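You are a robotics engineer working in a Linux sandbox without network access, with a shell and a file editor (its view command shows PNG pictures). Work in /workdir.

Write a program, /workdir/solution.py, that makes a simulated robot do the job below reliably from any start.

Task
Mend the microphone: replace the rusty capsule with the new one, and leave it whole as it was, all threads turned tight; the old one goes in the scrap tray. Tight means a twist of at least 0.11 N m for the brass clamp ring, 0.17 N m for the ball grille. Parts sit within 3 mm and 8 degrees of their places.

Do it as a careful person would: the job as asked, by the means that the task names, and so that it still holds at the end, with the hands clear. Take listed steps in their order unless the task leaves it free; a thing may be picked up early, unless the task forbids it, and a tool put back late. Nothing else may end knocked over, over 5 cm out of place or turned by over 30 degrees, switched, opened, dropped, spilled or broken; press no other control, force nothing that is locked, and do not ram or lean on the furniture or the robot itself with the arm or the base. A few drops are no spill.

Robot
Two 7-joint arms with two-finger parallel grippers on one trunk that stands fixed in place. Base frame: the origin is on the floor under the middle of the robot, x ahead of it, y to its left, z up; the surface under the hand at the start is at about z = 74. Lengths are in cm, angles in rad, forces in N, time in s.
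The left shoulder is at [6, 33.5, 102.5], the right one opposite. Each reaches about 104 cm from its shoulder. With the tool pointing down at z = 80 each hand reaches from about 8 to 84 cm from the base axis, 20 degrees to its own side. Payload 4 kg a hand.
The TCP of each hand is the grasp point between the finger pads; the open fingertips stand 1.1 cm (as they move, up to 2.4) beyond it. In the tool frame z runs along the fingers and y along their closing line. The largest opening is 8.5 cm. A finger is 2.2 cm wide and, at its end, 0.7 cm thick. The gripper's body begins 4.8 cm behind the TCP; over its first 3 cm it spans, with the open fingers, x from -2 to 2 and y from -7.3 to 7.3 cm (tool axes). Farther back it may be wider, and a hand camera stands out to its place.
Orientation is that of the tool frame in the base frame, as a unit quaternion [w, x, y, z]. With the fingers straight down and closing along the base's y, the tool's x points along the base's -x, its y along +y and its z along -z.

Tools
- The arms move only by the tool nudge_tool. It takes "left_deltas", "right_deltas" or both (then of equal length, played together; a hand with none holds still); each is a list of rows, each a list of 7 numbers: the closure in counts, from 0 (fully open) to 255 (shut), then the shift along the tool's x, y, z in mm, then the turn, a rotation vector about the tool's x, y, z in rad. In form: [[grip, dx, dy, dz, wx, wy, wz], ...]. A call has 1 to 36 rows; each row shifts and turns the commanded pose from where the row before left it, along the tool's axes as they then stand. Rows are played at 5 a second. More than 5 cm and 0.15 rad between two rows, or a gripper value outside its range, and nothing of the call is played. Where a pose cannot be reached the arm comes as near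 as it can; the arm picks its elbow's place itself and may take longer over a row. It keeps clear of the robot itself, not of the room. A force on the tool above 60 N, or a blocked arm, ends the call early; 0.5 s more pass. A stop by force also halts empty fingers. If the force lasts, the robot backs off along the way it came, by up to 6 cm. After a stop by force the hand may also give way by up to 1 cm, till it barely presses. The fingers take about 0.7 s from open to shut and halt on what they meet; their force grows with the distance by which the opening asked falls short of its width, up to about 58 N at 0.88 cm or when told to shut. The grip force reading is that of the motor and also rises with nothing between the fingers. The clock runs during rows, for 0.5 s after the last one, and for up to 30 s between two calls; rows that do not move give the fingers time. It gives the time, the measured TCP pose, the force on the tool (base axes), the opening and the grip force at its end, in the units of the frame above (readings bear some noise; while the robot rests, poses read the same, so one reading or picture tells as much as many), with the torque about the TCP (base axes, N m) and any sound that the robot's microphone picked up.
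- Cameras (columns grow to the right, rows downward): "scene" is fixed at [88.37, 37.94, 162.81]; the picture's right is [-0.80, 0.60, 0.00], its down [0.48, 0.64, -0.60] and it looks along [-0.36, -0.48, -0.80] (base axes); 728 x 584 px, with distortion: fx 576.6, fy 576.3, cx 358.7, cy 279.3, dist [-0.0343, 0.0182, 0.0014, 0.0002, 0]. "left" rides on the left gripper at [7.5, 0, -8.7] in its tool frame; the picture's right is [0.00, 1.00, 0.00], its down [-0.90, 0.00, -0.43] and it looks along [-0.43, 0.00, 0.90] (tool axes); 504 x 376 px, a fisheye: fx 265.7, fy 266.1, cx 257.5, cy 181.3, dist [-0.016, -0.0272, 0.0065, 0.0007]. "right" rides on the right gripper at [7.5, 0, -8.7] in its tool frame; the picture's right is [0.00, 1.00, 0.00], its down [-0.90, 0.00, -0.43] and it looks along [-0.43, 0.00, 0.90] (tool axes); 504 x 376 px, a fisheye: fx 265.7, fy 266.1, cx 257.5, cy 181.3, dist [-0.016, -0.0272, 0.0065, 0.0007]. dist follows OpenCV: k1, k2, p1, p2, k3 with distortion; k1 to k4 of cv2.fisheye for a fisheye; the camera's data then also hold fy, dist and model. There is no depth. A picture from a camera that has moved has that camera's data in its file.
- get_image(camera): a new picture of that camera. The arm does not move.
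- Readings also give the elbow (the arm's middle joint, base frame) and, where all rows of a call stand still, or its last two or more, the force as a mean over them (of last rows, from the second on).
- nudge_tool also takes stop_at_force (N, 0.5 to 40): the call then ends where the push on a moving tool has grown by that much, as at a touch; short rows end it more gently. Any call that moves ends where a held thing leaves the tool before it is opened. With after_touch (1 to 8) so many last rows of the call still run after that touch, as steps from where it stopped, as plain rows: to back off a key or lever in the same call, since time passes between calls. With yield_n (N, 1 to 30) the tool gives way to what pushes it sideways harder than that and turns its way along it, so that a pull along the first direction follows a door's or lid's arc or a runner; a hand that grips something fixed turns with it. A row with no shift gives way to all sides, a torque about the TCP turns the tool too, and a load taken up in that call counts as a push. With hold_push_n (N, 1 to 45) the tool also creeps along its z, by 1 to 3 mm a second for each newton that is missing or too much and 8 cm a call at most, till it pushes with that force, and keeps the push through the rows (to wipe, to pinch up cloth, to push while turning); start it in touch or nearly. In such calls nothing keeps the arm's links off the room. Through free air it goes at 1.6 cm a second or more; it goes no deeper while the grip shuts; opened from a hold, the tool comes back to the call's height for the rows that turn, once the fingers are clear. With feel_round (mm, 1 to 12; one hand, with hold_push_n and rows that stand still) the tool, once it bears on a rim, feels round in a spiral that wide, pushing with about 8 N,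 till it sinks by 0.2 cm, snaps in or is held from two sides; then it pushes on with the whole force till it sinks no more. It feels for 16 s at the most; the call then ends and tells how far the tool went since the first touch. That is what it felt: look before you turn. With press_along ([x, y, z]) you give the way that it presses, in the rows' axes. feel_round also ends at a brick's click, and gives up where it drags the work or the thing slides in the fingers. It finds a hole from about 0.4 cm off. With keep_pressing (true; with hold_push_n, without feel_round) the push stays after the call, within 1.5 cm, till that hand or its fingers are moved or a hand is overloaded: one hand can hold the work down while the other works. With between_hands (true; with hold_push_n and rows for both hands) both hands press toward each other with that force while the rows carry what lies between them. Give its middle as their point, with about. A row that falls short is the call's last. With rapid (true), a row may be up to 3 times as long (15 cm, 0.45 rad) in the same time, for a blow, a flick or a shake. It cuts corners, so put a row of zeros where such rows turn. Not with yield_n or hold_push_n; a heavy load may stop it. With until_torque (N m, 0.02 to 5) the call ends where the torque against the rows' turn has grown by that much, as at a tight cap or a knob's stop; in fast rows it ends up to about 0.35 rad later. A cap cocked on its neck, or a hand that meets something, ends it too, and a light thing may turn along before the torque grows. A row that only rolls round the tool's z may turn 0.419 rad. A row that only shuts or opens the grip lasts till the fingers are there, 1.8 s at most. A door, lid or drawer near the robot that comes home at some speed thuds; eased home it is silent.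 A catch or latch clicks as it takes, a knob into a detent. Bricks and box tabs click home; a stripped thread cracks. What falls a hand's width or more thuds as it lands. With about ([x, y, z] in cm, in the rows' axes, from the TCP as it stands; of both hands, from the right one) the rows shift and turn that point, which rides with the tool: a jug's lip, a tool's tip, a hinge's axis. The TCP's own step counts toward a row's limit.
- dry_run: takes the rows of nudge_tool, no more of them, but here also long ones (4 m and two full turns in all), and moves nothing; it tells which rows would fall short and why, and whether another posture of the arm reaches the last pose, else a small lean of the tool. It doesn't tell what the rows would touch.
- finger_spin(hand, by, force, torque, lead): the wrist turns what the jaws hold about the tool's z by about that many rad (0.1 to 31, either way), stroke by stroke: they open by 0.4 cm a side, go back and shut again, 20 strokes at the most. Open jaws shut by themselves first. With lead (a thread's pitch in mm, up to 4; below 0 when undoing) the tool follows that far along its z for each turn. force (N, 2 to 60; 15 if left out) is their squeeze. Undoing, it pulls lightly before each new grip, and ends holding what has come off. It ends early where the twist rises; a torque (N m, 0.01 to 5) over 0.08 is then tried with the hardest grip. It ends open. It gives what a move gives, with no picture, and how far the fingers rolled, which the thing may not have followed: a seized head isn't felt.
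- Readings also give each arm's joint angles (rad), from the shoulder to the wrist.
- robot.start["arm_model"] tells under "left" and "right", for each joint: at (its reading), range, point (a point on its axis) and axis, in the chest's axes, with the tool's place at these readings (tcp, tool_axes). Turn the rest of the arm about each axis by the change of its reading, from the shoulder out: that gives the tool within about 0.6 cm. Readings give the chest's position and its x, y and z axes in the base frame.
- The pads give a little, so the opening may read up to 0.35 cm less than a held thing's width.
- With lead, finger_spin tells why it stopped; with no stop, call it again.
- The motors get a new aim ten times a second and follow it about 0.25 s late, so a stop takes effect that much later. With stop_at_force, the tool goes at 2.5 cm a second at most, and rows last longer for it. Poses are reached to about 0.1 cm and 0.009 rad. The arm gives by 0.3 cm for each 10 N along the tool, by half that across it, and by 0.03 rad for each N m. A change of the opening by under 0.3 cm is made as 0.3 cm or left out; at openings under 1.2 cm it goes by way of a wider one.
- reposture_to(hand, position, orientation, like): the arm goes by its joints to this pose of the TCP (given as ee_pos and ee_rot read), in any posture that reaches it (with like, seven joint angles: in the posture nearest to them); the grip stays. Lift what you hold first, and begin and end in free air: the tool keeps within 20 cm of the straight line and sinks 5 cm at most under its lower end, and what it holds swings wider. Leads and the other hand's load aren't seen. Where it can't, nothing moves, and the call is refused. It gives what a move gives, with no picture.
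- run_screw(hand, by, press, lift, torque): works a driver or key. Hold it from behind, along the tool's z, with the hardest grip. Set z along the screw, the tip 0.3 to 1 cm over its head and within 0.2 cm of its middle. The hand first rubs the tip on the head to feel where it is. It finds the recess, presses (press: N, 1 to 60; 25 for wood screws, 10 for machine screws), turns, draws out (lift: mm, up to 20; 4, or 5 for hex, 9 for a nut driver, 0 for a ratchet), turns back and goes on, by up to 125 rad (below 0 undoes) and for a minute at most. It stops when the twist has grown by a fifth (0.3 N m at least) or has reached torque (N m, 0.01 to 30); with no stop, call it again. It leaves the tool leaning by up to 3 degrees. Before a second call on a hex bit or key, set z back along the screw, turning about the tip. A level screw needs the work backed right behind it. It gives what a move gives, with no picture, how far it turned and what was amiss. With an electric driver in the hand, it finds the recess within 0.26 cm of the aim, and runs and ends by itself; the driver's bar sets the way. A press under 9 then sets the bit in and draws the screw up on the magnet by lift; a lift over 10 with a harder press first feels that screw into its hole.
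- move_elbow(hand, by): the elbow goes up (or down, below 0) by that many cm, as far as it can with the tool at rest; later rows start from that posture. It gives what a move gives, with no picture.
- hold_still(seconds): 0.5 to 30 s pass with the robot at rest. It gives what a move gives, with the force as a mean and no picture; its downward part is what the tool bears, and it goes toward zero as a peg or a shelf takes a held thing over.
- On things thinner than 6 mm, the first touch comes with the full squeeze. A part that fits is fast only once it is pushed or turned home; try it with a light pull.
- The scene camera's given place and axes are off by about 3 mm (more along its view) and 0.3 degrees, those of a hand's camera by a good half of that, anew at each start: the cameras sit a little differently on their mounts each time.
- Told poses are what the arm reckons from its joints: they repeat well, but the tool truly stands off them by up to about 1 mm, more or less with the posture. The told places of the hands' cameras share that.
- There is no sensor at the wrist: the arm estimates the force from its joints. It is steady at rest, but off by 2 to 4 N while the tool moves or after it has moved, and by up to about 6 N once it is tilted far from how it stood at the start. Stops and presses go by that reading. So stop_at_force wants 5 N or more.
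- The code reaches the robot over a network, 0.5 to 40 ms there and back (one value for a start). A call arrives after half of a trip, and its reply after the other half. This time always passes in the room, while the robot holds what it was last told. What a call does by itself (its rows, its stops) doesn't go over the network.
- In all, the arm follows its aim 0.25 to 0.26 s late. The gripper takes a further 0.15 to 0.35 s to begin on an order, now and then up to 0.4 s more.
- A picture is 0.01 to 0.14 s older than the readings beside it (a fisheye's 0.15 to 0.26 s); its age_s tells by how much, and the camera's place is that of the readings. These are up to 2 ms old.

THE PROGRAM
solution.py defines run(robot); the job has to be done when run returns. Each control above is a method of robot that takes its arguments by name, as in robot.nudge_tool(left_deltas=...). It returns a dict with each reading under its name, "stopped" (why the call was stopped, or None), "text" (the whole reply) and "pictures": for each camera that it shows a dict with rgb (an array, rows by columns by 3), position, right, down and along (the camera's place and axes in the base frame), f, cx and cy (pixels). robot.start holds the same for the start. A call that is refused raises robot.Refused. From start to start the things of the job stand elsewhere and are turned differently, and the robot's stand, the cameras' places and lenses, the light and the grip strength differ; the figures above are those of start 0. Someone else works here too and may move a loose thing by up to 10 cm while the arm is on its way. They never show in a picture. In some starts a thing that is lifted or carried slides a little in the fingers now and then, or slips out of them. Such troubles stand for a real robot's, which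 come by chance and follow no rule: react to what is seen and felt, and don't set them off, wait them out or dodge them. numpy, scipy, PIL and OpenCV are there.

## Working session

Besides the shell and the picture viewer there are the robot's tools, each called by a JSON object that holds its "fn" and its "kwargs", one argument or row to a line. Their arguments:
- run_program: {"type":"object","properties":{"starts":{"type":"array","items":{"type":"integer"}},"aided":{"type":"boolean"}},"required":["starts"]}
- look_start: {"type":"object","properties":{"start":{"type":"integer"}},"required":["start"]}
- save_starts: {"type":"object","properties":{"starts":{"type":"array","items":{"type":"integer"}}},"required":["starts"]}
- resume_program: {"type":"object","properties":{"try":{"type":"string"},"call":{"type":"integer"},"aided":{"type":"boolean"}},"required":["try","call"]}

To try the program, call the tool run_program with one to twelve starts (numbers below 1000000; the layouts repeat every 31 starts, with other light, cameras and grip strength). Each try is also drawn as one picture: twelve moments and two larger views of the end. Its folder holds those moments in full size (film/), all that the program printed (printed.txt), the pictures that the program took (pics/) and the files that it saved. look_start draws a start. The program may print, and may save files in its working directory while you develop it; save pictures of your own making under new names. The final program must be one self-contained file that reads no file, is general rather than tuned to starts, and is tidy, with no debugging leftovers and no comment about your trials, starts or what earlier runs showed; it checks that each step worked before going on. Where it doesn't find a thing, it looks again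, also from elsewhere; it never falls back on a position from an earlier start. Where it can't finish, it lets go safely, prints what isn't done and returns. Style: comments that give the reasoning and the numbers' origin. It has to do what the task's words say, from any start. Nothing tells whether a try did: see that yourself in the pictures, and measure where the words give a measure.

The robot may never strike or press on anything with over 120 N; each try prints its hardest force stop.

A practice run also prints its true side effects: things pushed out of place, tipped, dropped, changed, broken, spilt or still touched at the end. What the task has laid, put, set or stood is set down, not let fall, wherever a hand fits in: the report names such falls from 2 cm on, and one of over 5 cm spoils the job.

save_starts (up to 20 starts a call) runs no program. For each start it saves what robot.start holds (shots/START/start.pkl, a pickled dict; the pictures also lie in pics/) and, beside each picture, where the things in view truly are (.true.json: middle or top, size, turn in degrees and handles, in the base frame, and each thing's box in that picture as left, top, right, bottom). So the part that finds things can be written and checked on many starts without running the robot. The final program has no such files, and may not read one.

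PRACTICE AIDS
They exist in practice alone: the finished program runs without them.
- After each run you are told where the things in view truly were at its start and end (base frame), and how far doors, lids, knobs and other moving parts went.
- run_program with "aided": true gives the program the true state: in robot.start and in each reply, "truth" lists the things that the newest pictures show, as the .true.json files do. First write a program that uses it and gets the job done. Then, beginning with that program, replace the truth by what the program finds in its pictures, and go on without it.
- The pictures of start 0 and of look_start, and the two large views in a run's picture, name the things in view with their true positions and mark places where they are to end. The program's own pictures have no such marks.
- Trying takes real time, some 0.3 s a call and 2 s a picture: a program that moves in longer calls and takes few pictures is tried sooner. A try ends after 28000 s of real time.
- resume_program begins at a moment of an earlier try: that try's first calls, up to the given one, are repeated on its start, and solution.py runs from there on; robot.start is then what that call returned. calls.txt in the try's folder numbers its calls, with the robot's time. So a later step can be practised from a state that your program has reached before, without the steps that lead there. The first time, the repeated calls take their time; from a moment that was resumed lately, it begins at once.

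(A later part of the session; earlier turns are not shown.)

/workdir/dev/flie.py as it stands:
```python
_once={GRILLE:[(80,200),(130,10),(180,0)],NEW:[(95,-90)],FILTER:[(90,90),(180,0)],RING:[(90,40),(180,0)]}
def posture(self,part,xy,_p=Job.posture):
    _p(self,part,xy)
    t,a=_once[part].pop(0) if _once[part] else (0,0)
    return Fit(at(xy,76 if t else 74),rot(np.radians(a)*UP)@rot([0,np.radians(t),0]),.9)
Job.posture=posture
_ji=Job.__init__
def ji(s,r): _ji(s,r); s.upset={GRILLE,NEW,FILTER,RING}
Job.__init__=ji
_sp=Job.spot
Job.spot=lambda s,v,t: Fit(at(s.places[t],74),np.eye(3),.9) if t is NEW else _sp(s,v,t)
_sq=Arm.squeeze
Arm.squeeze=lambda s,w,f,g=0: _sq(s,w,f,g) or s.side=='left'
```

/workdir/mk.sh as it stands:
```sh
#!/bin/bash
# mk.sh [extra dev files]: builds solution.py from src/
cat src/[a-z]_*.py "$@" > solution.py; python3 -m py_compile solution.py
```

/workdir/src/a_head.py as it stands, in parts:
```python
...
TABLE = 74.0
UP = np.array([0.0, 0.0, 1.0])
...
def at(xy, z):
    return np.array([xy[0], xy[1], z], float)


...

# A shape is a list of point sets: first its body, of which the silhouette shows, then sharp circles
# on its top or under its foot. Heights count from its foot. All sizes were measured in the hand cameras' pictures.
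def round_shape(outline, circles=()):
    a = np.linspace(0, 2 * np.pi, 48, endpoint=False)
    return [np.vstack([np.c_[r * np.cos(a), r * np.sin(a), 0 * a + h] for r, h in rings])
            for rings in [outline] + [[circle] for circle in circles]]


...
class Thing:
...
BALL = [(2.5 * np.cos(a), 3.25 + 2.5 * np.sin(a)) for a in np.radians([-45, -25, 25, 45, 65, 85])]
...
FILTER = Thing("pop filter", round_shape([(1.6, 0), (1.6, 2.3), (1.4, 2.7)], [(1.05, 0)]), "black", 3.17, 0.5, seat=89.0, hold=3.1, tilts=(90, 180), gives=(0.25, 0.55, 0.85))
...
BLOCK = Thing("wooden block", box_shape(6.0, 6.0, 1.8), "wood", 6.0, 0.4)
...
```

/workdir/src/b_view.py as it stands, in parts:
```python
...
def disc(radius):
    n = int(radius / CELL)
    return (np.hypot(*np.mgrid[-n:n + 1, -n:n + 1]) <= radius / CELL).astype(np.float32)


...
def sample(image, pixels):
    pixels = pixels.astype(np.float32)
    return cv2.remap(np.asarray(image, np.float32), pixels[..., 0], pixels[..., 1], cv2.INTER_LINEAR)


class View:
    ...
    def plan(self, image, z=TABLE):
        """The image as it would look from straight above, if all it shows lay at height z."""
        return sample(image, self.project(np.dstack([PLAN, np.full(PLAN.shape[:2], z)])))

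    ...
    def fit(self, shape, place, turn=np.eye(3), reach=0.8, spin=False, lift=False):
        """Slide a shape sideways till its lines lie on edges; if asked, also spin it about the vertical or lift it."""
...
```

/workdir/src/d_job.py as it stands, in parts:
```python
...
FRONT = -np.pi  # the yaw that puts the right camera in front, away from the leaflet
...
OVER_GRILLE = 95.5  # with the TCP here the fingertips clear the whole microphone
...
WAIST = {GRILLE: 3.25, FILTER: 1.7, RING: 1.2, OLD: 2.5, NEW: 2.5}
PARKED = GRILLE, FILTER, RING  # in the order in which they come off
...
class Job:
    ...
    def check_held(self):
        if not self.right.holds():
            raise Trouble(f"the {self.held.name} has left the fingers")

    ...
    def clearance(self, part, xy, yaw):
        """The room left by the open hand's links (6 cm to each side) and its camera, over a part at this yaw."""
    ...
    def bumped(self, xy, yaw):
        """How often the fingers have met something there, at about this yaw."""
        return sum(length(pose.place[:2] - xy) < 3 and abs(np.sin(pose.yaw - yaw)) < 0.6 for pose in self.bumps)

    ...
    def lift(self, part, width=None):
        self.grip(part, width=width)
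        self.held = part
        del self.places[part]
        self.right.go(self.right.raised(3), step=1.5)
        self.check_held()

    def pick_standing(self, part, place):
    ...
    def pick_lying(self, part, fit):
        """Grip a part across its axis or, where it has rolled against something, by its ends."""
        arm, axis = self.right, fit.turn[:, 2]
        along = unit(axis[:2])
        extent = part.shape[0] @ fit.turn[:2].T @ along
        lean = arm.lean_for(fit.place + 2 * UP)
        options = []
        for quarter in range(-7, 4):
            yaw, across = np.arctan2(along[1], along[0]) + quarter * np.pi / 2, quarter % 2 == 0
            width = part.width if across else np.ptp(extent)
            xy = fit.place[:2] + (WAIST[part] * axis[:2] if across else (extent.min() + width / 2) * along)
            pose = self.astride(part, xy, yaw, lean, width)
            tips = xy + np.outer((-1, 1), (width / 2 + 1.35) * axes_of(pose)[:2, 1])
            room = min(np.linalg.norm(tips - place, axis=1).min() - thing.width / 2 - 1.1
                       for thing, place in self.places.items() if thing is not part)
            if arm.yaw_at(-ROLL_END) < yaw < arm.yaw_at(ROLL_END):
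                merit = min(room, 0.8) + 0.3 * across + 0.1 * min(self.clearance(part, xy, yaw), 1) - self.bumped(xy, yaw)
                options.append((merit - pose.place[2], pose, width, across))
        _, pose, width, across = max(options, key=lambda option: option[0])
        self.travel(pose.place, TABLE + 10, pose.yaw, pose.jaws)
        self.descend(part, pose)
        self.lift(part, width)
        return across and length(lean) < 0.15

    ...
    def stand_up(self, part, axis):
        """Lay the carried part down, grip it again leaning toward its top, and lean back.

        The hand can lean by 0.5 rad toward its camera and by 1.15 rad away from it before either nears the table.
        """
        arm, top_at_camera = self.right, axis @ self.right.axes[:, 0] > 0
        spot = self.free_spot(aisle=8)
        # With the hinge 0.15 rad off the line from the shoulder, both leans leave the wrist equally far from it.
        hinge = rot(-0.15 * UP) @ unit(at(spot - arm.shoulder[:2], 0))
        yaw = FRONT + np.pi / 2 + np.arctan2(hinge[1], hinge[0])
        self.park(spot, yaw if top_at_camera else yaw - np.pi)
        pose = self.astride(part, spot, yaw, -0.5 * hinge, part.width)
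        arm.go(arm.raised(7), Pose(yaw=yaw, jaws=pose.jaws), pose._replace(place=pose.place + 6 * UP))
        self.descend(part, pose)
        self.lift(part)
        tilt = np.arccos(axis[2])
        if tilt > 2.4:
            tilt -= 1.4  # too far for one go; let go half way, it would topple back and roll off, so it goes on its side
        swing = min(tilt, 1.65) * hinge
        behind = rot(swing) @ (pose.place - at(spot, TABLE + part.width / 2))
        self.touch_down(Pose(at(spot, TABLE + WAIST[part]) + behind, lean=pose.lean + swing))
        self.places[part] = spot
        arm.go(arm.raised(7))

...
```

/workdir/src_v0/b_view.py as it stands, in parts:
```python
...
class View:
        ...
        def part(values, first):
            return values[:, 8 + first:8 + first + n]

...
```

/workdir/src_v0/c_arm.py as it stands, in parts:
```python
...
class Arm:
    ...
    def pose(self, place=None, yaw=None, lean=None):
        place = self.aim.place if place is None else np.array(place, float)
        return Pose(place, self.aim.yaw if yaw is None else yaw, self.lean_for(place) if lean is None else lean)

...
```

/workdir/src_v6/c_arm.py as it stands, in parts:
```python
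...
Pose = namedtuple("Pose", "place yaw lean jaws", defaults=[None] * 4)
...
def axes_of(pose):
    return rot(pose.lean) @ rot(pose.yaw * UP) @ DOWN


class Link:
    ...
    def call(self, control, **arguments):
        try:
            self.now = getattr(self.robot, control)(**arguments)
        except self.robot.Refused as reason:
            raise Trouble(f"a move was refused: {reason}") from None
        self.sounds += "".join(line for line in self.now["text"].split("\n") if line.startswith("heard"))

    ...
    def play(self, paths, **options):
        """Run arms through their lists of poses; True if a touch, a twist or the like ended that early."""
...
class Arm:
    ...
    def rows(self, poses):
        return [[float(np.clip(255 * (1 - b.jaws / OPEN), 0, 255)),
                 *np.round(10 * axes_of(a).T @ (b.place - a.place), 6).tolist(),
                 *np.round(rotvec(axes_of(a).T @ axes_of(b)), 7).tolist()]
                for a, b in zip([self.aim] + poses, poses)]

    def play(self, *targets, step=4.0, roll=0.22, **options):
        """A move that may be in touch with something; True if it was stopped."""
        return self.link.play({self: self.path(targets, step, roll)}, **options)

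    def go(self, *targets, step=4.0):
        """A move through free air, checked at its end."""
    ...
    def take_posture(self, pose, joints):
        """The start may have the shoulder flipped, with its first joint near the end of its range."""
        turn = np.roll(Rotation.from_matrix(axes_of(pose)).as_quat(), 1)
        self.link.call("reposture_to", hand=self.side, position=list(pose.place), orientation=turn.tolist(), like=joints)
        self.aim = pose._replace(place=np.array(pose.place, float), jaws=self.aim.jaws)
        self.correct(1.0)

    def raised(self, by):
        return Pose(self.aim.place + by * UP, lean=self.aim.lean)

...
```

```bash
cd /workdir; ls runs | tail -30; grep -H "lift:filter" runs/04[2-6]*/log.txt | grep STOP | cut -c1-260 | head -30; echo; grep -c "lift:filter" runs/04[2-6]*/log.txt | head -60
```

```text
044_start279
044_start280
044_start281
044_start282
044_start283
044_start284
045_start273
045_start274
045_start275
045_start276
045_start277
045_start278
045_start279
045_start280
045_start281
045_start282
045_start283
045_start284
046_start285
046_start286
046_start287
046_start288
046_start289
046_start290
046_start291
046_start292
046_start293
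046_start294
046_start295
046_start296
runs/043_start264/log.txt:#154 t=298.1 (15) fetch:filter/pick_lying:filter/lift:filter/grip:filter R p=[54.09,-39.86,76.73] j7=-1.59 f=[0.1,-2.9,2.2] tz=-0.17 w=2.76 ff=2.3 Lz=83.34 Lfz=3.7 Ltz=-0.52 STOP stopped in row 1 (right hand): the held thing left the 
runs/043_start264/log.txt:#167 t=322.8 (5) fetch:filter/stand_up:filter/lift:filter R p=[52.86,-39.49,78.09] j7=0.71 f=[0.0,-3.1,-1.5] tz=-0.26 w=2.84 ff=2.4 Lz=83.34 Lfz=2.5 Ltz=-0.51 STOP stopped in row 1 (right hand): the held thing left the tool; the comma
runs/043_start264/log.txt:#238 t=442.5 (3) fetch:filter/pick_standing:filter/lift:filter R p=[53.02,-40.18,78.32] j7=1.16 f=[0.5,-0.9,0.1] tz=-0.21 w=2.8 ff=2.5 Lz=83.34 Lfz=1.3 Ltz=-0.46 STOP stopped in row 1 (right hand): the held thing left the tool; the co
runs/043_start265/log.txt:#229 t=453.9 (11) fetch:filter/stand_up:filter/lift:filter/grip:filter R p=[53.32,-19.97,76.94] j7=0.58 f=[1.2,-1.0,2.3] tz=-0.05 w=2.76 ff=3.5 Lz=83.31 Lfz=-2.2 Ltz=-0.39 STOP stopped in row 1 (right hand): the held thing left the to
runs/043_start265/log.txt:#257 t=501.4 (15) fetch:filter/pick_standing:filter/lift:filter/grip:filter R p=[53.28,-20.63,77.21] j7=0.76 f=[-0.2,0.5,1.1] tz=0.03 w=2.8 ff=1.6 Lz=83.32 Lfz=-2.6 Ltz=-0.46 STOP stopped in row 1 (right hand): the held thing left the
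runs/043_start266/log.txt:#211 t=413.1 (2) fetch:filter/pick_standing:filter/lift:filter R p=[67.54,-26.33,78.37] j7=1.14 f=[0.0,-1.1,-0.8] tz=-0.08 w=2.8 ff=1.0 Lz=83.38 Lfz=1.4 Ltz=-0.17 STOP stopped in row 1 (right hand): the held thing left the tool; the c
runs/043_start266/log.txt:#236 t=458.1 (10) fetch:filter/pick_standing:filter/lift:filter/grip:filter R p=[63.9,-19.46,77.17] j7=-1.23 f=[0.9,-1.4,1.4] tz=-0.03 w=2.8 ff=1.8 Lz=83.38 Lfz=1.2 Ltz=-0.19 STOP stopped in row 1 (right hand): the held thing left the
runs/043_start269/log.txt:#201 t=364.8 (7) fetch:filter/pick_standing:filter/lift:filter/grip:filter R p=[67.69,-27.9,77.0] j7=1.08 f=[0.7,0.0,-0.7] tz=0.09 w=2.84 ff=2.2 Lz=83.21 Lfz=3.5 Ltz=0.76 STOP stopped in row 1 (right hand): the held thing left the too
runs/044_start274/log.txt:#278 t=499.0 (3) mount:filter/fetch:filter/pick_standing:filter/lift:filter R p=[66.78,-24.27,78.24] j7=1.14 f=[0.6,-0.1,-1.9] tz=-0.2 w=2.75 ff=1.7 Lz=83.33 Lfz=1.5 Ltz=-0.39 STOP stopped in row 1 (right hand): the held thing left th
runs/044_start274/log.txt:#303 t=543.5 (11) mount:filter/fetch:filter/pick_standing:filter/lift:filter/grip:filter R p=[66.71,-24.2,77.13] j7=1.11 f=[-0.3,-0.9,0.1] tz=-0.2 w=2.75 ff=2.2 Lz=83.33 Lfz=1.4 Ltz=-0.29 STOP stopped in row 1 (right hand): the held t
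runs/044_start277/log.txt:#331 t=590.4 (10) mount:filter/fetch:filter/pick_lying:filter/lift:filter/grip:filter R p=[73.74,-27.14,76.7] j7=-0.22 f=[2.3,0.5,-0.6] tz=0.1 w=2.86 ff=6.8 Lz=83.3 Lfz=4.9 Ltz=-0.47 STOP stopped in row 1 (right hand): the held thing 
runs/044_start280/log.txt:#244 t=461.2 (4) mount:filter/fetch:filter/stand_up:filter/lift:filter R p=[68.02,-32.24,78.01] j7=1.05 f=[0.5,1.3,-1.7] tz=0.02 w=2.75 ff=2.3 Lz=83.28 Lfz=-2.5 Ltz=0.22 STOP stopped in row 1 (right hand): the held thing left the tool
runs/044_start280/log.txt:#306 t=570.2 (3) mount:filter/fetch:filter/pick_standing:filter/lift:filter R p=[68.05,-32.96,78.4] j7=1.33 f=[0.2,1.3,0.1] tz=-0.06 w=2.75 ff=2.3 Lz=83.28 Lfz=-2.4 Ltz=0.04 STOP stopped in row 1 (right hand): the held thing left the 
runs/044_start280/log.txt:#331 t=614.1 (10) mount:filter/fetch:filter/pick_standing:filter/lift:filter/grip:filter R p=[67.25,-25.21,77.1] j7=1.18 f=[0.5,0.6,0.9] tz=0.11 w=2.83 ff=1.7 Lz=83.28 Lfz=-3.1 Ltz=0.1 STOP stopped in row 1 (right hand): the held thin
runs/044_start281/log.txt:#406 t=799.1 (3) mount:filter/fetch:filter/pick_standing:filter/lift:filter R p=[58.23,-27.49,78.47] j7=1.14 f=[0.8,1.0,-1.0] tz=-0.03 w=2.85 ff=2.1 Lz=83.25 Lfz=5.5 Ltz=-0.4 STOP stopped in row 1 (right hand): the held thing left the
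runs/044_start282/log.txt:#387 t=702.5 (3) mount:filter/fetch:filter/pick_standing:filter/lift:filter R p=[53.02,-33.94,78.36] j7=-0.70 f=[-1.3,-0.3,-1.1] tz=0.21 w=2.86 ff=1.6 Lz=83.25 Lfz=-0.1 Ltz=-0.09 STOP stopped in row 1 (right hand): the held thing left
runs/045_start274/log.txt:#278 t=547.5 (8) mount:filter/fetch:filter/pick_standing:filter/lift:filter/grip:filter R p=[66.78,-24.43,77.18] j7=1.21 f=[0.5,0.0,-0.3] tz=-0.05 w=2.75 ff=3.1 Lz=83.35 Lfz=1.1 Ltz=-0.15 STOP stopped in row 1 (right hand): the held t
runs/045_start274/log.txt:#315 t=616.8 (8) mount:filter/fetch:filter/stand_up:filter/lift:filter/grip:filter R p=[67.92,-30.82,76.97] j7=0.84 f=[0.8,-0.2,1.4] tz=-0.11 w=2.75 ff=2.5 Lz=83.35 Lfz=1.4 Ltz=-0.3 STOP stopped in row 1 (right hand): the held thing l
runs/045_start274/log.txt:#343 t=664.1 (8) mount:filter/fetch:filter/pick_standing:filter/lift:filter/grip:filter R p=[67.83,-31.4,77.03] j7=1.23 f=[-0.6,-0.1,-0.7] tz=-0.01 w=2.75 ff=2.3 Lz=83.35 Lfz=1.4 Ltz=-0.35 STOP stopped in row 1 (right hand): the held 
runs/045_start276/log.txt:#306 t=585.9 (3) mount:filter/fetch:filter/pick_lying:filter/lift:filter R p=[58.97,-16.18,77.96] j7=-1.98 f=[-0.4,-0.7,-0.8] tz=-0.06 w=2.79 ff=1.6 Lz=83.4 Lfz=-0.5 Ltz=0.54 STOP stopped in row 1 (right hand): the held thing left the
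runs/045_start278/log.txt:#571 t=993.5 (3) mount:filter/fetch:filter/pick_standing:filter/lift:filter R p=[54.8,-33.3,78.33] j7=-0.87 f=[0.0,-1.2,0.4] tz=-0.06 w=2.81 ff=1.9 Lz=83.28 Lfz=2.4 Ltz=0.19 STOP stopped in row 1 (right hand): the held thing left the 
runs/045_start279/log.txt:#520 t=896.8 (4) mount:filter/fetch:filter/stand_up:filter/lift:filter R p=[65.12,-35.11,78.01] j7=0.85 f=[0.7,-0.6,0.7] tz=-0.1 w=2.83 ff=2.0 Lz=83.29 Lfz=-1.5 Ltz=0.24 STOP stopped in row 1 (right hand): the held thing left the tool
runs/045_start279/log.txt:#582 t=1003.2 (3) mount:filter/fetch:filter/pick_standing:filter/lift:filter R p=[65.0,-35.98,78.16] j7=1.32 f=[0.2,-0.9,0.4] tz=-0.1 w=2.79 ff=2.4 Lz=83.29 Lfz=-2.4 Ltz=0.37 STOP stopped in row 1 (right hand): the held thing left the
runs/045_start280/log.txt:#337 t=663.1 (7) mount:filter/fetch:filter/stand_up:filter/lift:filter/grip:filter R p=[68.51,-30.35,76.83] j7=0.85 f=[0.4,2.1,-0.4] tz=0.07 w=2.75 ff=1.7 Lz=83.27 Lfz=-4.0 Ltz=0.21 STOP stopped in row 1 (right hand): the held thing l
runs/045_start281/log.txt:#339 t=668.7 (6) mount:filter/fetch:filter/pick_lying:filter/lift:filter/grip:filter R p=[71.87,-10.24,76.74] j7=-2.37 f=[1.7,0.0,0.4] tz=0.02 w=2.85 ff=2.3 Lz=83.27 Lfz=4.3 Ltz=-0.19 STOP stopped in row 1 (right hand): the held thing
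runs/045_start281/log.txt:#367 t=725.0 (7) mount:filter/fetch:filter/pick_lying:filter/lift:filter/grip:filter R p=[61.3,-21.02,76.58] j7=-0.30 f=[0.3,-0.1,0.9] tz=-0.08 w=2.85 ff=1.8 Lz=83.27 Lfz=4.7 Ltz=-0.22 STOP stopped in row 1 (right hand): the held thin
runs/045_start283/log.txt:#331 t=621.5 (4) mount:filter/fetch:filter/pick_standing:filter/lift:filter R p=[56.67,-27.72,78.29] j7=-0.35 f=[-1.5,-1.3,-0.4] tz=-0.17 w=2.85 ff=1.3 Lz=83.34 Lfz=8.9 Ltz=-0.29 STOP stopped in row 1 (right hand): the held thing left
runs/045_start284/log.txt:#340 t=648.3 (3) mount:filter/fetch:filter/pick_lying:filter/lift:filter R p=[66.23,-33.17,77.87] j7=-0.17 f=[0.0,0.7,1.4] tz=-0.08 w=2.75 ff=1.7 Lz=83.28 Lfz=1.4 Ltz=-0.06 STOP stopped in row 1 (right hand): the held thing left the t
runs/046_start285/log.txt:#306 t=594.1 (6) mount:filter/fetch:filter/pick_standing:filter/lift:filter/grip:filter R p=[66.61,-33.97,77.18] j7=1.36 f=[0.7,-0.5,0.5] tz=-0.05 w=2.59 ff=3.0 Lz=83.21 Lfz=2.4 Ltz=0.18 STOP stopped in row 1 (right hand): the held th
runs/046_start285/log.txt:#357 t=675.8 (4) mount:filter/fetch:filter/pick_standing:filter/lift:filter R p=[72.04,-33.56,80.17] j7=1.41 f=[-0.3,-0.1,-2.0] tz=-0.09 w=1.78 ff=0.0 Lz=83.21 Lfz=1.8 Ltz=0.02 STOP stopped in row 2 (right hand): the held thing left t

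runs/042_start250/log.txt:0
runs/042_start251/log.txt:0
runs/042_start252/log.txt:0
runs/042_start253/log.txt:0
runs/042_start254/log.txt:0
runs/042_start255/log.txt:0
runs/042_start256/log.txt:0
runs/042_start257/log.txt:0
runs/042_start258/log.txt:0
runs/042_start259/log.txt:0
runs/042_start260/log.txt:0
runs/042_start261/log.txt:0
runs/043_start256/log.txt:3
runs/043_start262/log.txt:9
runs/043_start263/log.txt:3
runs/043_start264/log.txt:15
runs/043_start265/log.txt:9
runs/043_start266/log.txt:12
runs/043_start267/log.txt:3
runs/043_start268/log.txt:3
runs/043_start269/log.txt:9
runs/043_start270/log.txt:9
runs/043_start271/log.txt:9
runs/043_start272/log.txt:3
runs/044_start273/log.txt:0
runs/044_start274/log.txt:12
runs/044_start275/log.txt:0
runs/044_start276/log.txt:6
runs/044_start277/log.txt:24
runs/044_start278/log.txt:0
runs/044_start279/log.txt:3
runs/044_start280/log.txt:21
runs/044_start281/log.txt:6
runs/044_start282/log.txt:6
runs/044_start283/log.txt:15
runs/044_start284/log.txt:6
runs/045_start273/log.txt:15
runs/045_start274/log.txt:12
runs/045_start275/log.txt:3
runs/045_start276/log.txt:15
runs/045_start277/log.txt:6
runs/045_start278/log.txt:15
runs/045_start279/log.txt:24
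runs/045_start280/log.txt:12
runs/045_start281/log.txt:15
runs/045_start282/log.txt:0
runs/045_start283/log.txt:9
runs/045_start284/log.txt:15
runs/046_start285/log.txt:29
runs/046_start286/log.txt:15
runs/046_start287/log.txt:12
runs/046_start288/log.txt:27
runs/046_start289/log.txt:12
runs/046_start290/log.txt:36
runs/046_start291/log.txt:27
runs/046_start292/log.txt:6
runs/046_start293/log.txt:15
runs/046_start294/log.txt:6
runs/046_start295/log.txt:12
runs/046_start296/log.txt:21
```

```bash
cd /workdir; python3 - <<'E'
p='src/d_job.py'; s=open(p).read()
old='''        self.right.go(self.right.raised(3), step=1.5)
        self.check_held()
'''
new='''        up = self.right.raised(3)
        if part is FILTER:
            self.right.play(up, step=1.5)  # as foam gives way, the grip goes slack for a moment, which stops a move
        self.right.go(up, step=1.5)
        self.check_held()
'''
assert s.count(old)==1; s=s.replace(old,new)
old='''            width = part.width if across else np.ptp(extent)
            xy = fit.place[:2] + (WAIST[part] * axis[:2] if across else (extent.min() + width / 2) * along)
'''
new='''            # The grille may rest nearly on its top; then the pads meet only its ball.
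            width = part.width if across or axis[2] < -0.7 else np.ptp(extent)
            xy = fit.place[:2] + (WAIST[part] * axis[:2] if across else (extent.max() - width / 2) * along)
'''
assert s.count(old)==1; s=s.replace(old,new)
open(p,'w').write(s)
E
awk 'length>120{print FILENAME":"FNR": "length}' src/*.py; python3 -m pyflakes --version 2>&1 | head -1
```

```text
src/a_head.py:66: 128
src/a_head.py:68: 174
src/a_head.py:69: 151
src/a_head.py:74: 127
src/b_view.py:59: 121
src/b_view.py:119: 122
src/b_view.py:173: 124
src/b_view.py:184: 123
src/b_view.py:190: 123
src/c_arm.py:48: 121
src/c_arm.py:112: 126
src/c_arm.py:141: 121
src/c_arm.py:149: 128
src/d_job.py:72: 130
src/d_job.py:89: 126
src/d_job.py:225: 123
src/d_job.py:239: 124
src/d_job.py:270: 124
src/d_job.py:294: 128
src/d_job.py:333: 122
src/d_job.py:380: 121
src/d_job.py:455: 124
src/d_job.py:486: 121
src/d_job.py:516: 125
python3.13: No module named pyflakes
```

```bash
cd /workdir; awk 'length>120{print FILENAME":"FNR": "$0}' src/*.py
```

```text
src/a_head.py:66: GRILLE = Thing("ball grille", round_shape([(2.03, 0), (2.05, 1.3), (2.56, 3.0), (2.56, 3.5)] + BALL, [(1.75, 5.27), (2.03, 0)]),
src/a_head.py:68: FILTER = Thing("pop filter", round_shape([(1.6, 0), (1.6, 2.3), (1.4, 2.7)], [(1.05, 0)]), "black", 3.17, 0.5, seat=89.0, hold=3.1, tilts=(90, 180), gives=(0.25, 0.55, 0.85))
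src/a_head.py:69: RING = Thing("clamp ring", round_shape([(1.55, 0), (1.55, 1.35)], [(1.03, 1.35), (1.26, 0)]), "brass", 3.17, 0.5, seat=87.6, hold=2.6, tilts=(90, 180))
src/a_head.py:74: NECK = Thing("neck", round_shape([(1.88, 0), (1.88, 0.6), (1.77, 1.35), (1.28, 2.2)], [(0.7, 2.2), (1.28, 2.2), (1.77, 1.35)]),
src/b_view.py:59:         self.colours["mesh"] = ((xx + yy) / 2 - np.hypot((xx - yy) / 2, xy) > 0.2 ** 2) & (tint < 0.02) & (redder < 0.55)
src/b_view.py:119:         begins = sample(self.table, pixels + 2.5 * normals[:, None]) - sample(self.table, pixels - 2.5 * normals[:, None])
src/b_view.py:173:         """The rectangle round a red patch of the tray's size; its walls add up to 2 cm, and the fingers may hide a part."""
src/b_view.py:184:         """A fit for each way in which a thing may rest near xy; its colour and table round it count toward the quality."""
src/b_view.py:190:             place, turn, quality = self.fit(thing.shape, place, turn, reach, spin=thing is BLOCK or abs(turn[2, 2]) < 0.99)
src/c_arm.py:48:             self.call("nudge_tool", **{f"{arm.side}_deltas": arm.rows(poses) for arm, poses in batch.items()}, **options)
src/c_arm.py:112:             count = min(max(way / step, (tip + turn) / min(roll, 0.14)), max(way / min(step, 0.09), turn / roll, tip / 0.005))
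src/c_arm.py:141:         self.link.call("reposture_to", hand=self.side, position=list(pose.place), orientation=turn.tolist(), like=joints)
src/c_arm.py:149:         """The grip begins 0.2 cm under a thing's width, less what foam gives, and has its whole strength 0.75 cm further on."""
src/d_job.py:72:         others = [at(xy, TABLE + other.height / 2) for other, xy in self.places.items() if other in PARKED and other is not thing]
src/d_job.py:89:         """How a part that may have fallen rests, or None. From one side an outline fits two postures, so three looks vote."""
src/d_job.py:225:         bare = cv2.morphologyEx((view.plan(view.table) > 0.5).astype(np.uint8), cv2.MORPH_CLOSE, np.ones((3, 3), np.uint8))
src/d_job.py:239:         """Lower the carried part till it meets something, and let go. It may have slid by 2.4 cm, or lie 1.2 cm flatter."""
src/d_job.py:270:         return min(*rooms, min(*links[:, 0], camera[0]) - (self.axis[0] - 13.5))  # the leaflet's face, at the links' height
src/d_job.py:294:         rooms = {i: min(1.0, self.clearance(part, place[:2], yaw)) - 2 * self.bumped(place[:2], yaw) for i, yaw in yaws.items()}
src/d_job.py:333:                 merit = min(room, 0.8) + 0.3 * across + 0.1 * min(self.clearance(part, xy, yaw), 1) - self.bumped(xy, yaw)
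src/d_job.py:380:             tilt -= 1.4  # too far for one go; let go half way, it would topple back and roll off, so it goes on its side
src/d_job.py:455:         slanted = Pose(at(self.axis, OVER_GRILLE) - 0.4 * out, FRONT + np.arctan2(out[1], out[0]), 0.55 * np.cross(out, UP))
src/d_job.py:486:         """Whether something inside the tray's walls isn't red; standing or lying, the capsule fills a disc 2 cm wide."""
src/d_job.py:516:         """How far the carried part has slid down in the fingers; to the hand's camera, that looks like a shift toward it."""
```

```bash
cd /workdir; python3 - <<'E'
def sub(p, pairs):
    s=open(p).read()
    for a,b in pairs:
        assert s.count(a)==1,(p,a,s.count(a)); s=s.replace(a,b)
    open(p,'w').write(s)
sub('src/a_head.py',[
('''GRILLE = Thing("ball grille", round_shape([(2.03, 0), (2.05, 1.3), (2.56, 3.0), (2.56, 3.5)] + BALL, [(1.75, 5.27), (2.03, 0)]),
''','''GRILLE = Thing("ball grille",
               round_shape([(2.03, 0), (2.05, 1.3), (2.56, 3.0), (2.56, 3.5)] + BALL, [(1.75, 5.27), (2.03, 0)]),
'''),
('''[(1.05, 0)]), "black", 3.17, 0.5, seat=89.0''','''[(1.05, 0)]),
               "black", 3.17, 0.5, seat=89.0'''),
('''(1.26, 0)]), "brass", 3.17''','''(1.26, 0)]),
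             "brass", 3.17'''),
('''NECK = Thing("neck", round_shape(''','''NECK = Thing("neck",
             round_shape('''),
('''# A shape is a list of point sets: first its body, of which the silhouette shows, then sharp circles
# on its top or under its foot. Heights count from its foot. All sizes were measured in the hand cameras' pictures.
''','''# A shape is a list of point sets: first its body, of which the silhouette shows, then sharp circles
# on its top or under its foot. Each ring is a radius and a height over the foot, as measured in the
# hand cameras' pictures.
'''),
])
sub('src/b_view.py',[
('''        self.colours["mesh"] = ((xx + yy) / 2 - np.hypot((xx - yy) / 2, xy) > 0.2 ** 2) & (tint < 0.02) & (redder < 0.55)
''','''        flattest = (xx + yy) / 2 - np.hypot((xx - yy) / 2, xy)
        self.colours["mesh"] = (flattest > 0.2 ** 2) & (tint < 0.02) & (redder < 0.55)
'''),
('''        begins = sample(self.table, pixels + 2.5 * normals[:, None]) - sample(self.table, pixels - 2.5 * normals[:, None])
        return along, np.clip((along - across - 0.15) / 0.5, 0, 1) * np.where(outer[:, None] & (begins < 0.4), 0.4, 1)
''','''        outside, inside = (sample(self.table, pixels + way * normals[:, None]) for way in (2.5, -2.5))
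        doubtful = outer[:, None] & (outside - inside < 0.4)
        return along, np.clip((along - across - 0.15) / 0.5, 0, 1) * np.where(doubtful, 0.4, 1)
'''),
('''"""The rectangle round a red patch of the tray's size; its walls add up to 2 cm, and the fingers may hide a part."""''',
 '''"""The rectangle round a red patch of the tray's size; its walls add up to 2 cm, and a finger may hide some."""'''),
('''"""A fit for each way in which a thing may rest near xy; its colour and table round it count toward the quality."""''',
 '''"""A fit for each way in which a thing may rest near xy; its colour and table round it add to the quality."""'''),
('''            place, turn, quality = self.fit(thing.shape, place, turn, reach, spin=thing is BLOCK or abs(turn[2, 2]) < 0.99)
''','''            spin = thing is BLOCK or abs(turn[2, 2]) < 0.99
            place, turn, quality = self.fit(thing.shape, place, turn, reach, spin)
'''),
])
sub('src/c_arm.py',[
('''            self.call("nudge_tool", **{f"{arm.side}_deltas": arm.rows(poses) for arm, poses in batch.items()}, **options)
''','''            rows = {f"{arm.side}_deltas": arm.rows(poses) for arm, poses in batch.items()}
            self.call("nudge_tool", **rows, **options)
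'''),
('''            count = min(max(way / step, (tip + turn) / min(roll, 0.14)), max(way / min(step, 0.09), turn / roll, tip / 0.005))
''','''            count = min(max(way / step, (tip + turn) / min(roll, 0.14)),
                        max(way / min(step, 0.09), turn / roll, tip / 0.005))
'''),
('''        turn = np.roll(Rotation.from_matrix(axes_of(pose)).as_quat(), 1)
        self.link.call("reposture_to", hand=self.side, position=list(pose.place), orientation=turn.tolist(), like=joints)
''','''        turn = np.roll(Rotation.from_matrix(axes_of(pose)).as_quat(), 1).tolist()
        self.link.call("reposture_to", hand=self.side, position=list(pose.place), orientation=turn, like=joints)
'''),
('''"""The grip begins 0.2 cm under a thing's width, less what foam gives, and has its whole strength 0.75 cm further on."""''',
 '''"""The grip begins 0.2 cm under a thing's width, less what foam gives, and is at its hardest 0.75 cm later."""'''),
])
sub('src/d_job.py',[
('''        others = [at(xy, TABLE + other.height / 2) for other, xy in self.places.items() if other in PARKED and other is not thing]
''','''        others = [at(xy, TABLE + other.height / 2) for other, xy in self.places.items()
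                  if other in PARKED and other is not thing]
'''),
('''"""How a part that may have fallen rests, or None. From one side an outline fits two postures, so three looks vote."""''',
 '''"""How a part that may have fallen rests, or None. One outline fits two postures, so three looks vote."""'''),
('''        bare = cv2.morphologyEx((view.plan(view.table) > 0.5).astype(np.uint8), cv2.MORPH_CLOSE, np.ones((3, 3), np.uint8))
''','''        bare = (view.plan(view.table) > 0.5).astype(np.uint8)
        bare = cv2.morphologyEx(bare, cv2.MORPH_CLOSE, np.ones((3, 3), np.uint8))  # specks of grain are no things
'''),
('''"""Lower the carried part till it meets something, and let go. It may have slid by 2.4 cm, or lie 1.2 cm flatter."""''',
 '''"""Lower the carried part till it bears, and let go. It may have slid by 2.4 cm, or lie 1.2 cm flatter."""'''),
('''        return min(*rooms, min(*links[:, 0], camera[0]) - (self.axis[0] - 13.5))  # the leaflet's face, at the links' height
''','''        leaflet = self.axis[0] - 13.5  # its face, at the links' height
        return min(*rooms, min(*links[:, 0], camera[0]) - leaflet)
'''),
('''        rooms = {i: min(1.0, self.clearance(part, place[:2], yaw)) - 2 * self.bumped(place[:2], yaw) for i, yaw in yaws.items()}
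''','''        rooms = {i: min(1.0, self.clearance(part, place[:2], yaw)) - 2 * self.bumped(place[:2], yaw)
                 for i, yaw in yaws.items()}
'''),
('''                merit = min(room, 0.8) + 0.3 * across + 0.1 * min(self.clearance(part, xy, yaw), 1) - self.bumped(xy, yaw)
                options.append((merit - pose.place[2], pose, width, across))
''','''                # Room for the fingertips counts most, then a deep grip, and one from which the part can be stood up.
                merit = min(room, 0.8) - pose.place[2] + 0.3 * across + 0.1 * min(self.clearance(part, xy, yaw), 1)
                options.append((merit - self.bumped(xy, yaw), pose, width, across))
'''),
('''        if tilt > 2.4:
            tilt -= 1.4  # too far for one go; let go half way, it would topple back and roll off, so it goes on its side
''','''        if tilt > 2.4:
            tilt -= 1.4  # too far for one go; it is laid on its side, since from half way it would topple and roll
'''),
('''        slanted = Pose(at(self.axis, OVER_GRILLE) - 0.4 * out, FRONT + np.arctan2(out[1], out[0]), 0.55 * np.cross(out, UP))
        arm.go(Pose(at(self.axis, OVER_GRILLE)), slanted)
''','''        over = at(self.axis, OVER_GRILLE)
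        arm.go(Pose(over), Pose(over - 0.4 * out, FRONT + np.arctan2(out[1], out[0]), 0.55 * np.cross(out, UP)))
'''),
('''"""Whether something inside the tray's walls isn't red; standing or lying, the capsule fills a disc 2 cm wide."""''',
 '''"""Whether something inside the tray's walls isn't red; standing or lying, the capsule fills a 2 cm disc."""'''),
('''"""How far the carried part has slid down in the fingers; to the hand's camera, that looks like a shift toward it."""''',
 '''"""How far the carried part has slid down in the fingers; the hand's camera sees that as a shift toward it."""'''),
])
E
awk 'length>120{print FILENAME":"FNR": "length}' src/*.py; ./mk.sh; head -30 dev/fake.py; for s in 0 1; do timeout 280 python3 dev/fake.py $s 2>&1 | tail -5; done
```

```text
# kinematic stand-in: checks row limits and code paths only
import sys,pickle,glob,numpy as np
exec(''.join(open(f).read() for f in sorted(glob.glob('src/[a-z]_*.py'))))
time.sleep=lambda s:0
S=int(sys.argv[1]) if len(sys.argv)>1 else 0
def ctx():
    f,names,part=sys._getframe(1),[],None
    while f:
        names.append(f.f_code.co_name); part=part or f.f_locals.get('part') if isinstance(f.f_locals.get('part'),Thing) or part else None; f=f.f_back
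    return names,part
class Fake:
    class Refused(Exception): pass
    def __init__(s):
        s.start=pickle.load(open(f'shots/{S}/start.pkl','rb')); s.now=dict(s.start); s.t=0; s.n=0; s.pics=0
        s.p={k:np.array(s.start[k+'_ee_pos']) for k in('left','right')}; s.R={k:DOWN.copy() for k in s.p}; s.j7=s.start['right_joint angles'][6]; s.turned=0; s.jaws={k:8.5 for k in s.p}
    def get_image(s,camera): s.pics+=1; s.t+=.4; return {'pictures':s.start['pictures']}
    def reposture_to(s,hand,position,orientation,like):
        s.p[hand]=np.array(position,float); s.R[hand]=Rotation.from_quat(np.roll(orientation,-1)).as_matrix()
        if hand=='right': s.j7=like[6]
        s.now.update({hand+'_ee_pos':list(position),hand+'_ee_rot':list(orientation),'right_joint angles':[0]*6+[s.j7]}); return dict(s.now)
    def hold_still(s,seconds): return s.now
    def nudge_tool(s,**a):
        names,part=ctx(); stopped=None; s.n+=1; s.t+=.6; text=''; tz=0
        if 'scrap' in names: part=OLD
        if 'plug_in' in names: part=NEW
        for k in s.p:
            rows=a.get(k+'_deltas')
            if rows is None: continue
            assert 1<=len(rows)<=36
            for r in rows:
The clamp ring is tight: 0.35 N m after 12.8 rad.
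The ball grille is tight: 0.35 N m after 15.8 rad.
The microphone is mended.
ok 163 calls 28 pictures 355 s
The clamp ring is tight: 0.35 N m after 12.8 rad.
The ball grille is tight: 0.35 N m after 15.8 rad.
The microphone is mended.
ok 163 calls 28 pictures 360 s
```

```bash
cd /workdir; timeout 500 python3 dev/fake.py 0 dev/flie.py 2>&1 | tail -12; rm -rf src_v7; cp -r src src_v7; ./mk.sh; cp solution.py keep/sol_047.py; grep -n "dev\b\|_LOG\|pickle\|open(" solution.py
```

```text
Trouble: the new capsule had fallen over.
Trouble: the clamp ring had fallen over.
Trouble: the clamp ring had fallen over.
The clamp ring is tight: 0.35 N m after 12.8 rad.
Trouble: the pop filter had fallen over.
Trouble: the pop filter had fallen over.
Trouble: the ball grille had fallen over.
Trouble: the ball grille had fallen over.
Trouble: the ball grille had fallen over.
The ball grille is tight: 0.35 N m after 15.8 rad.
The microphone is mended.
ok 408 calls 98 pictures 997 s
```

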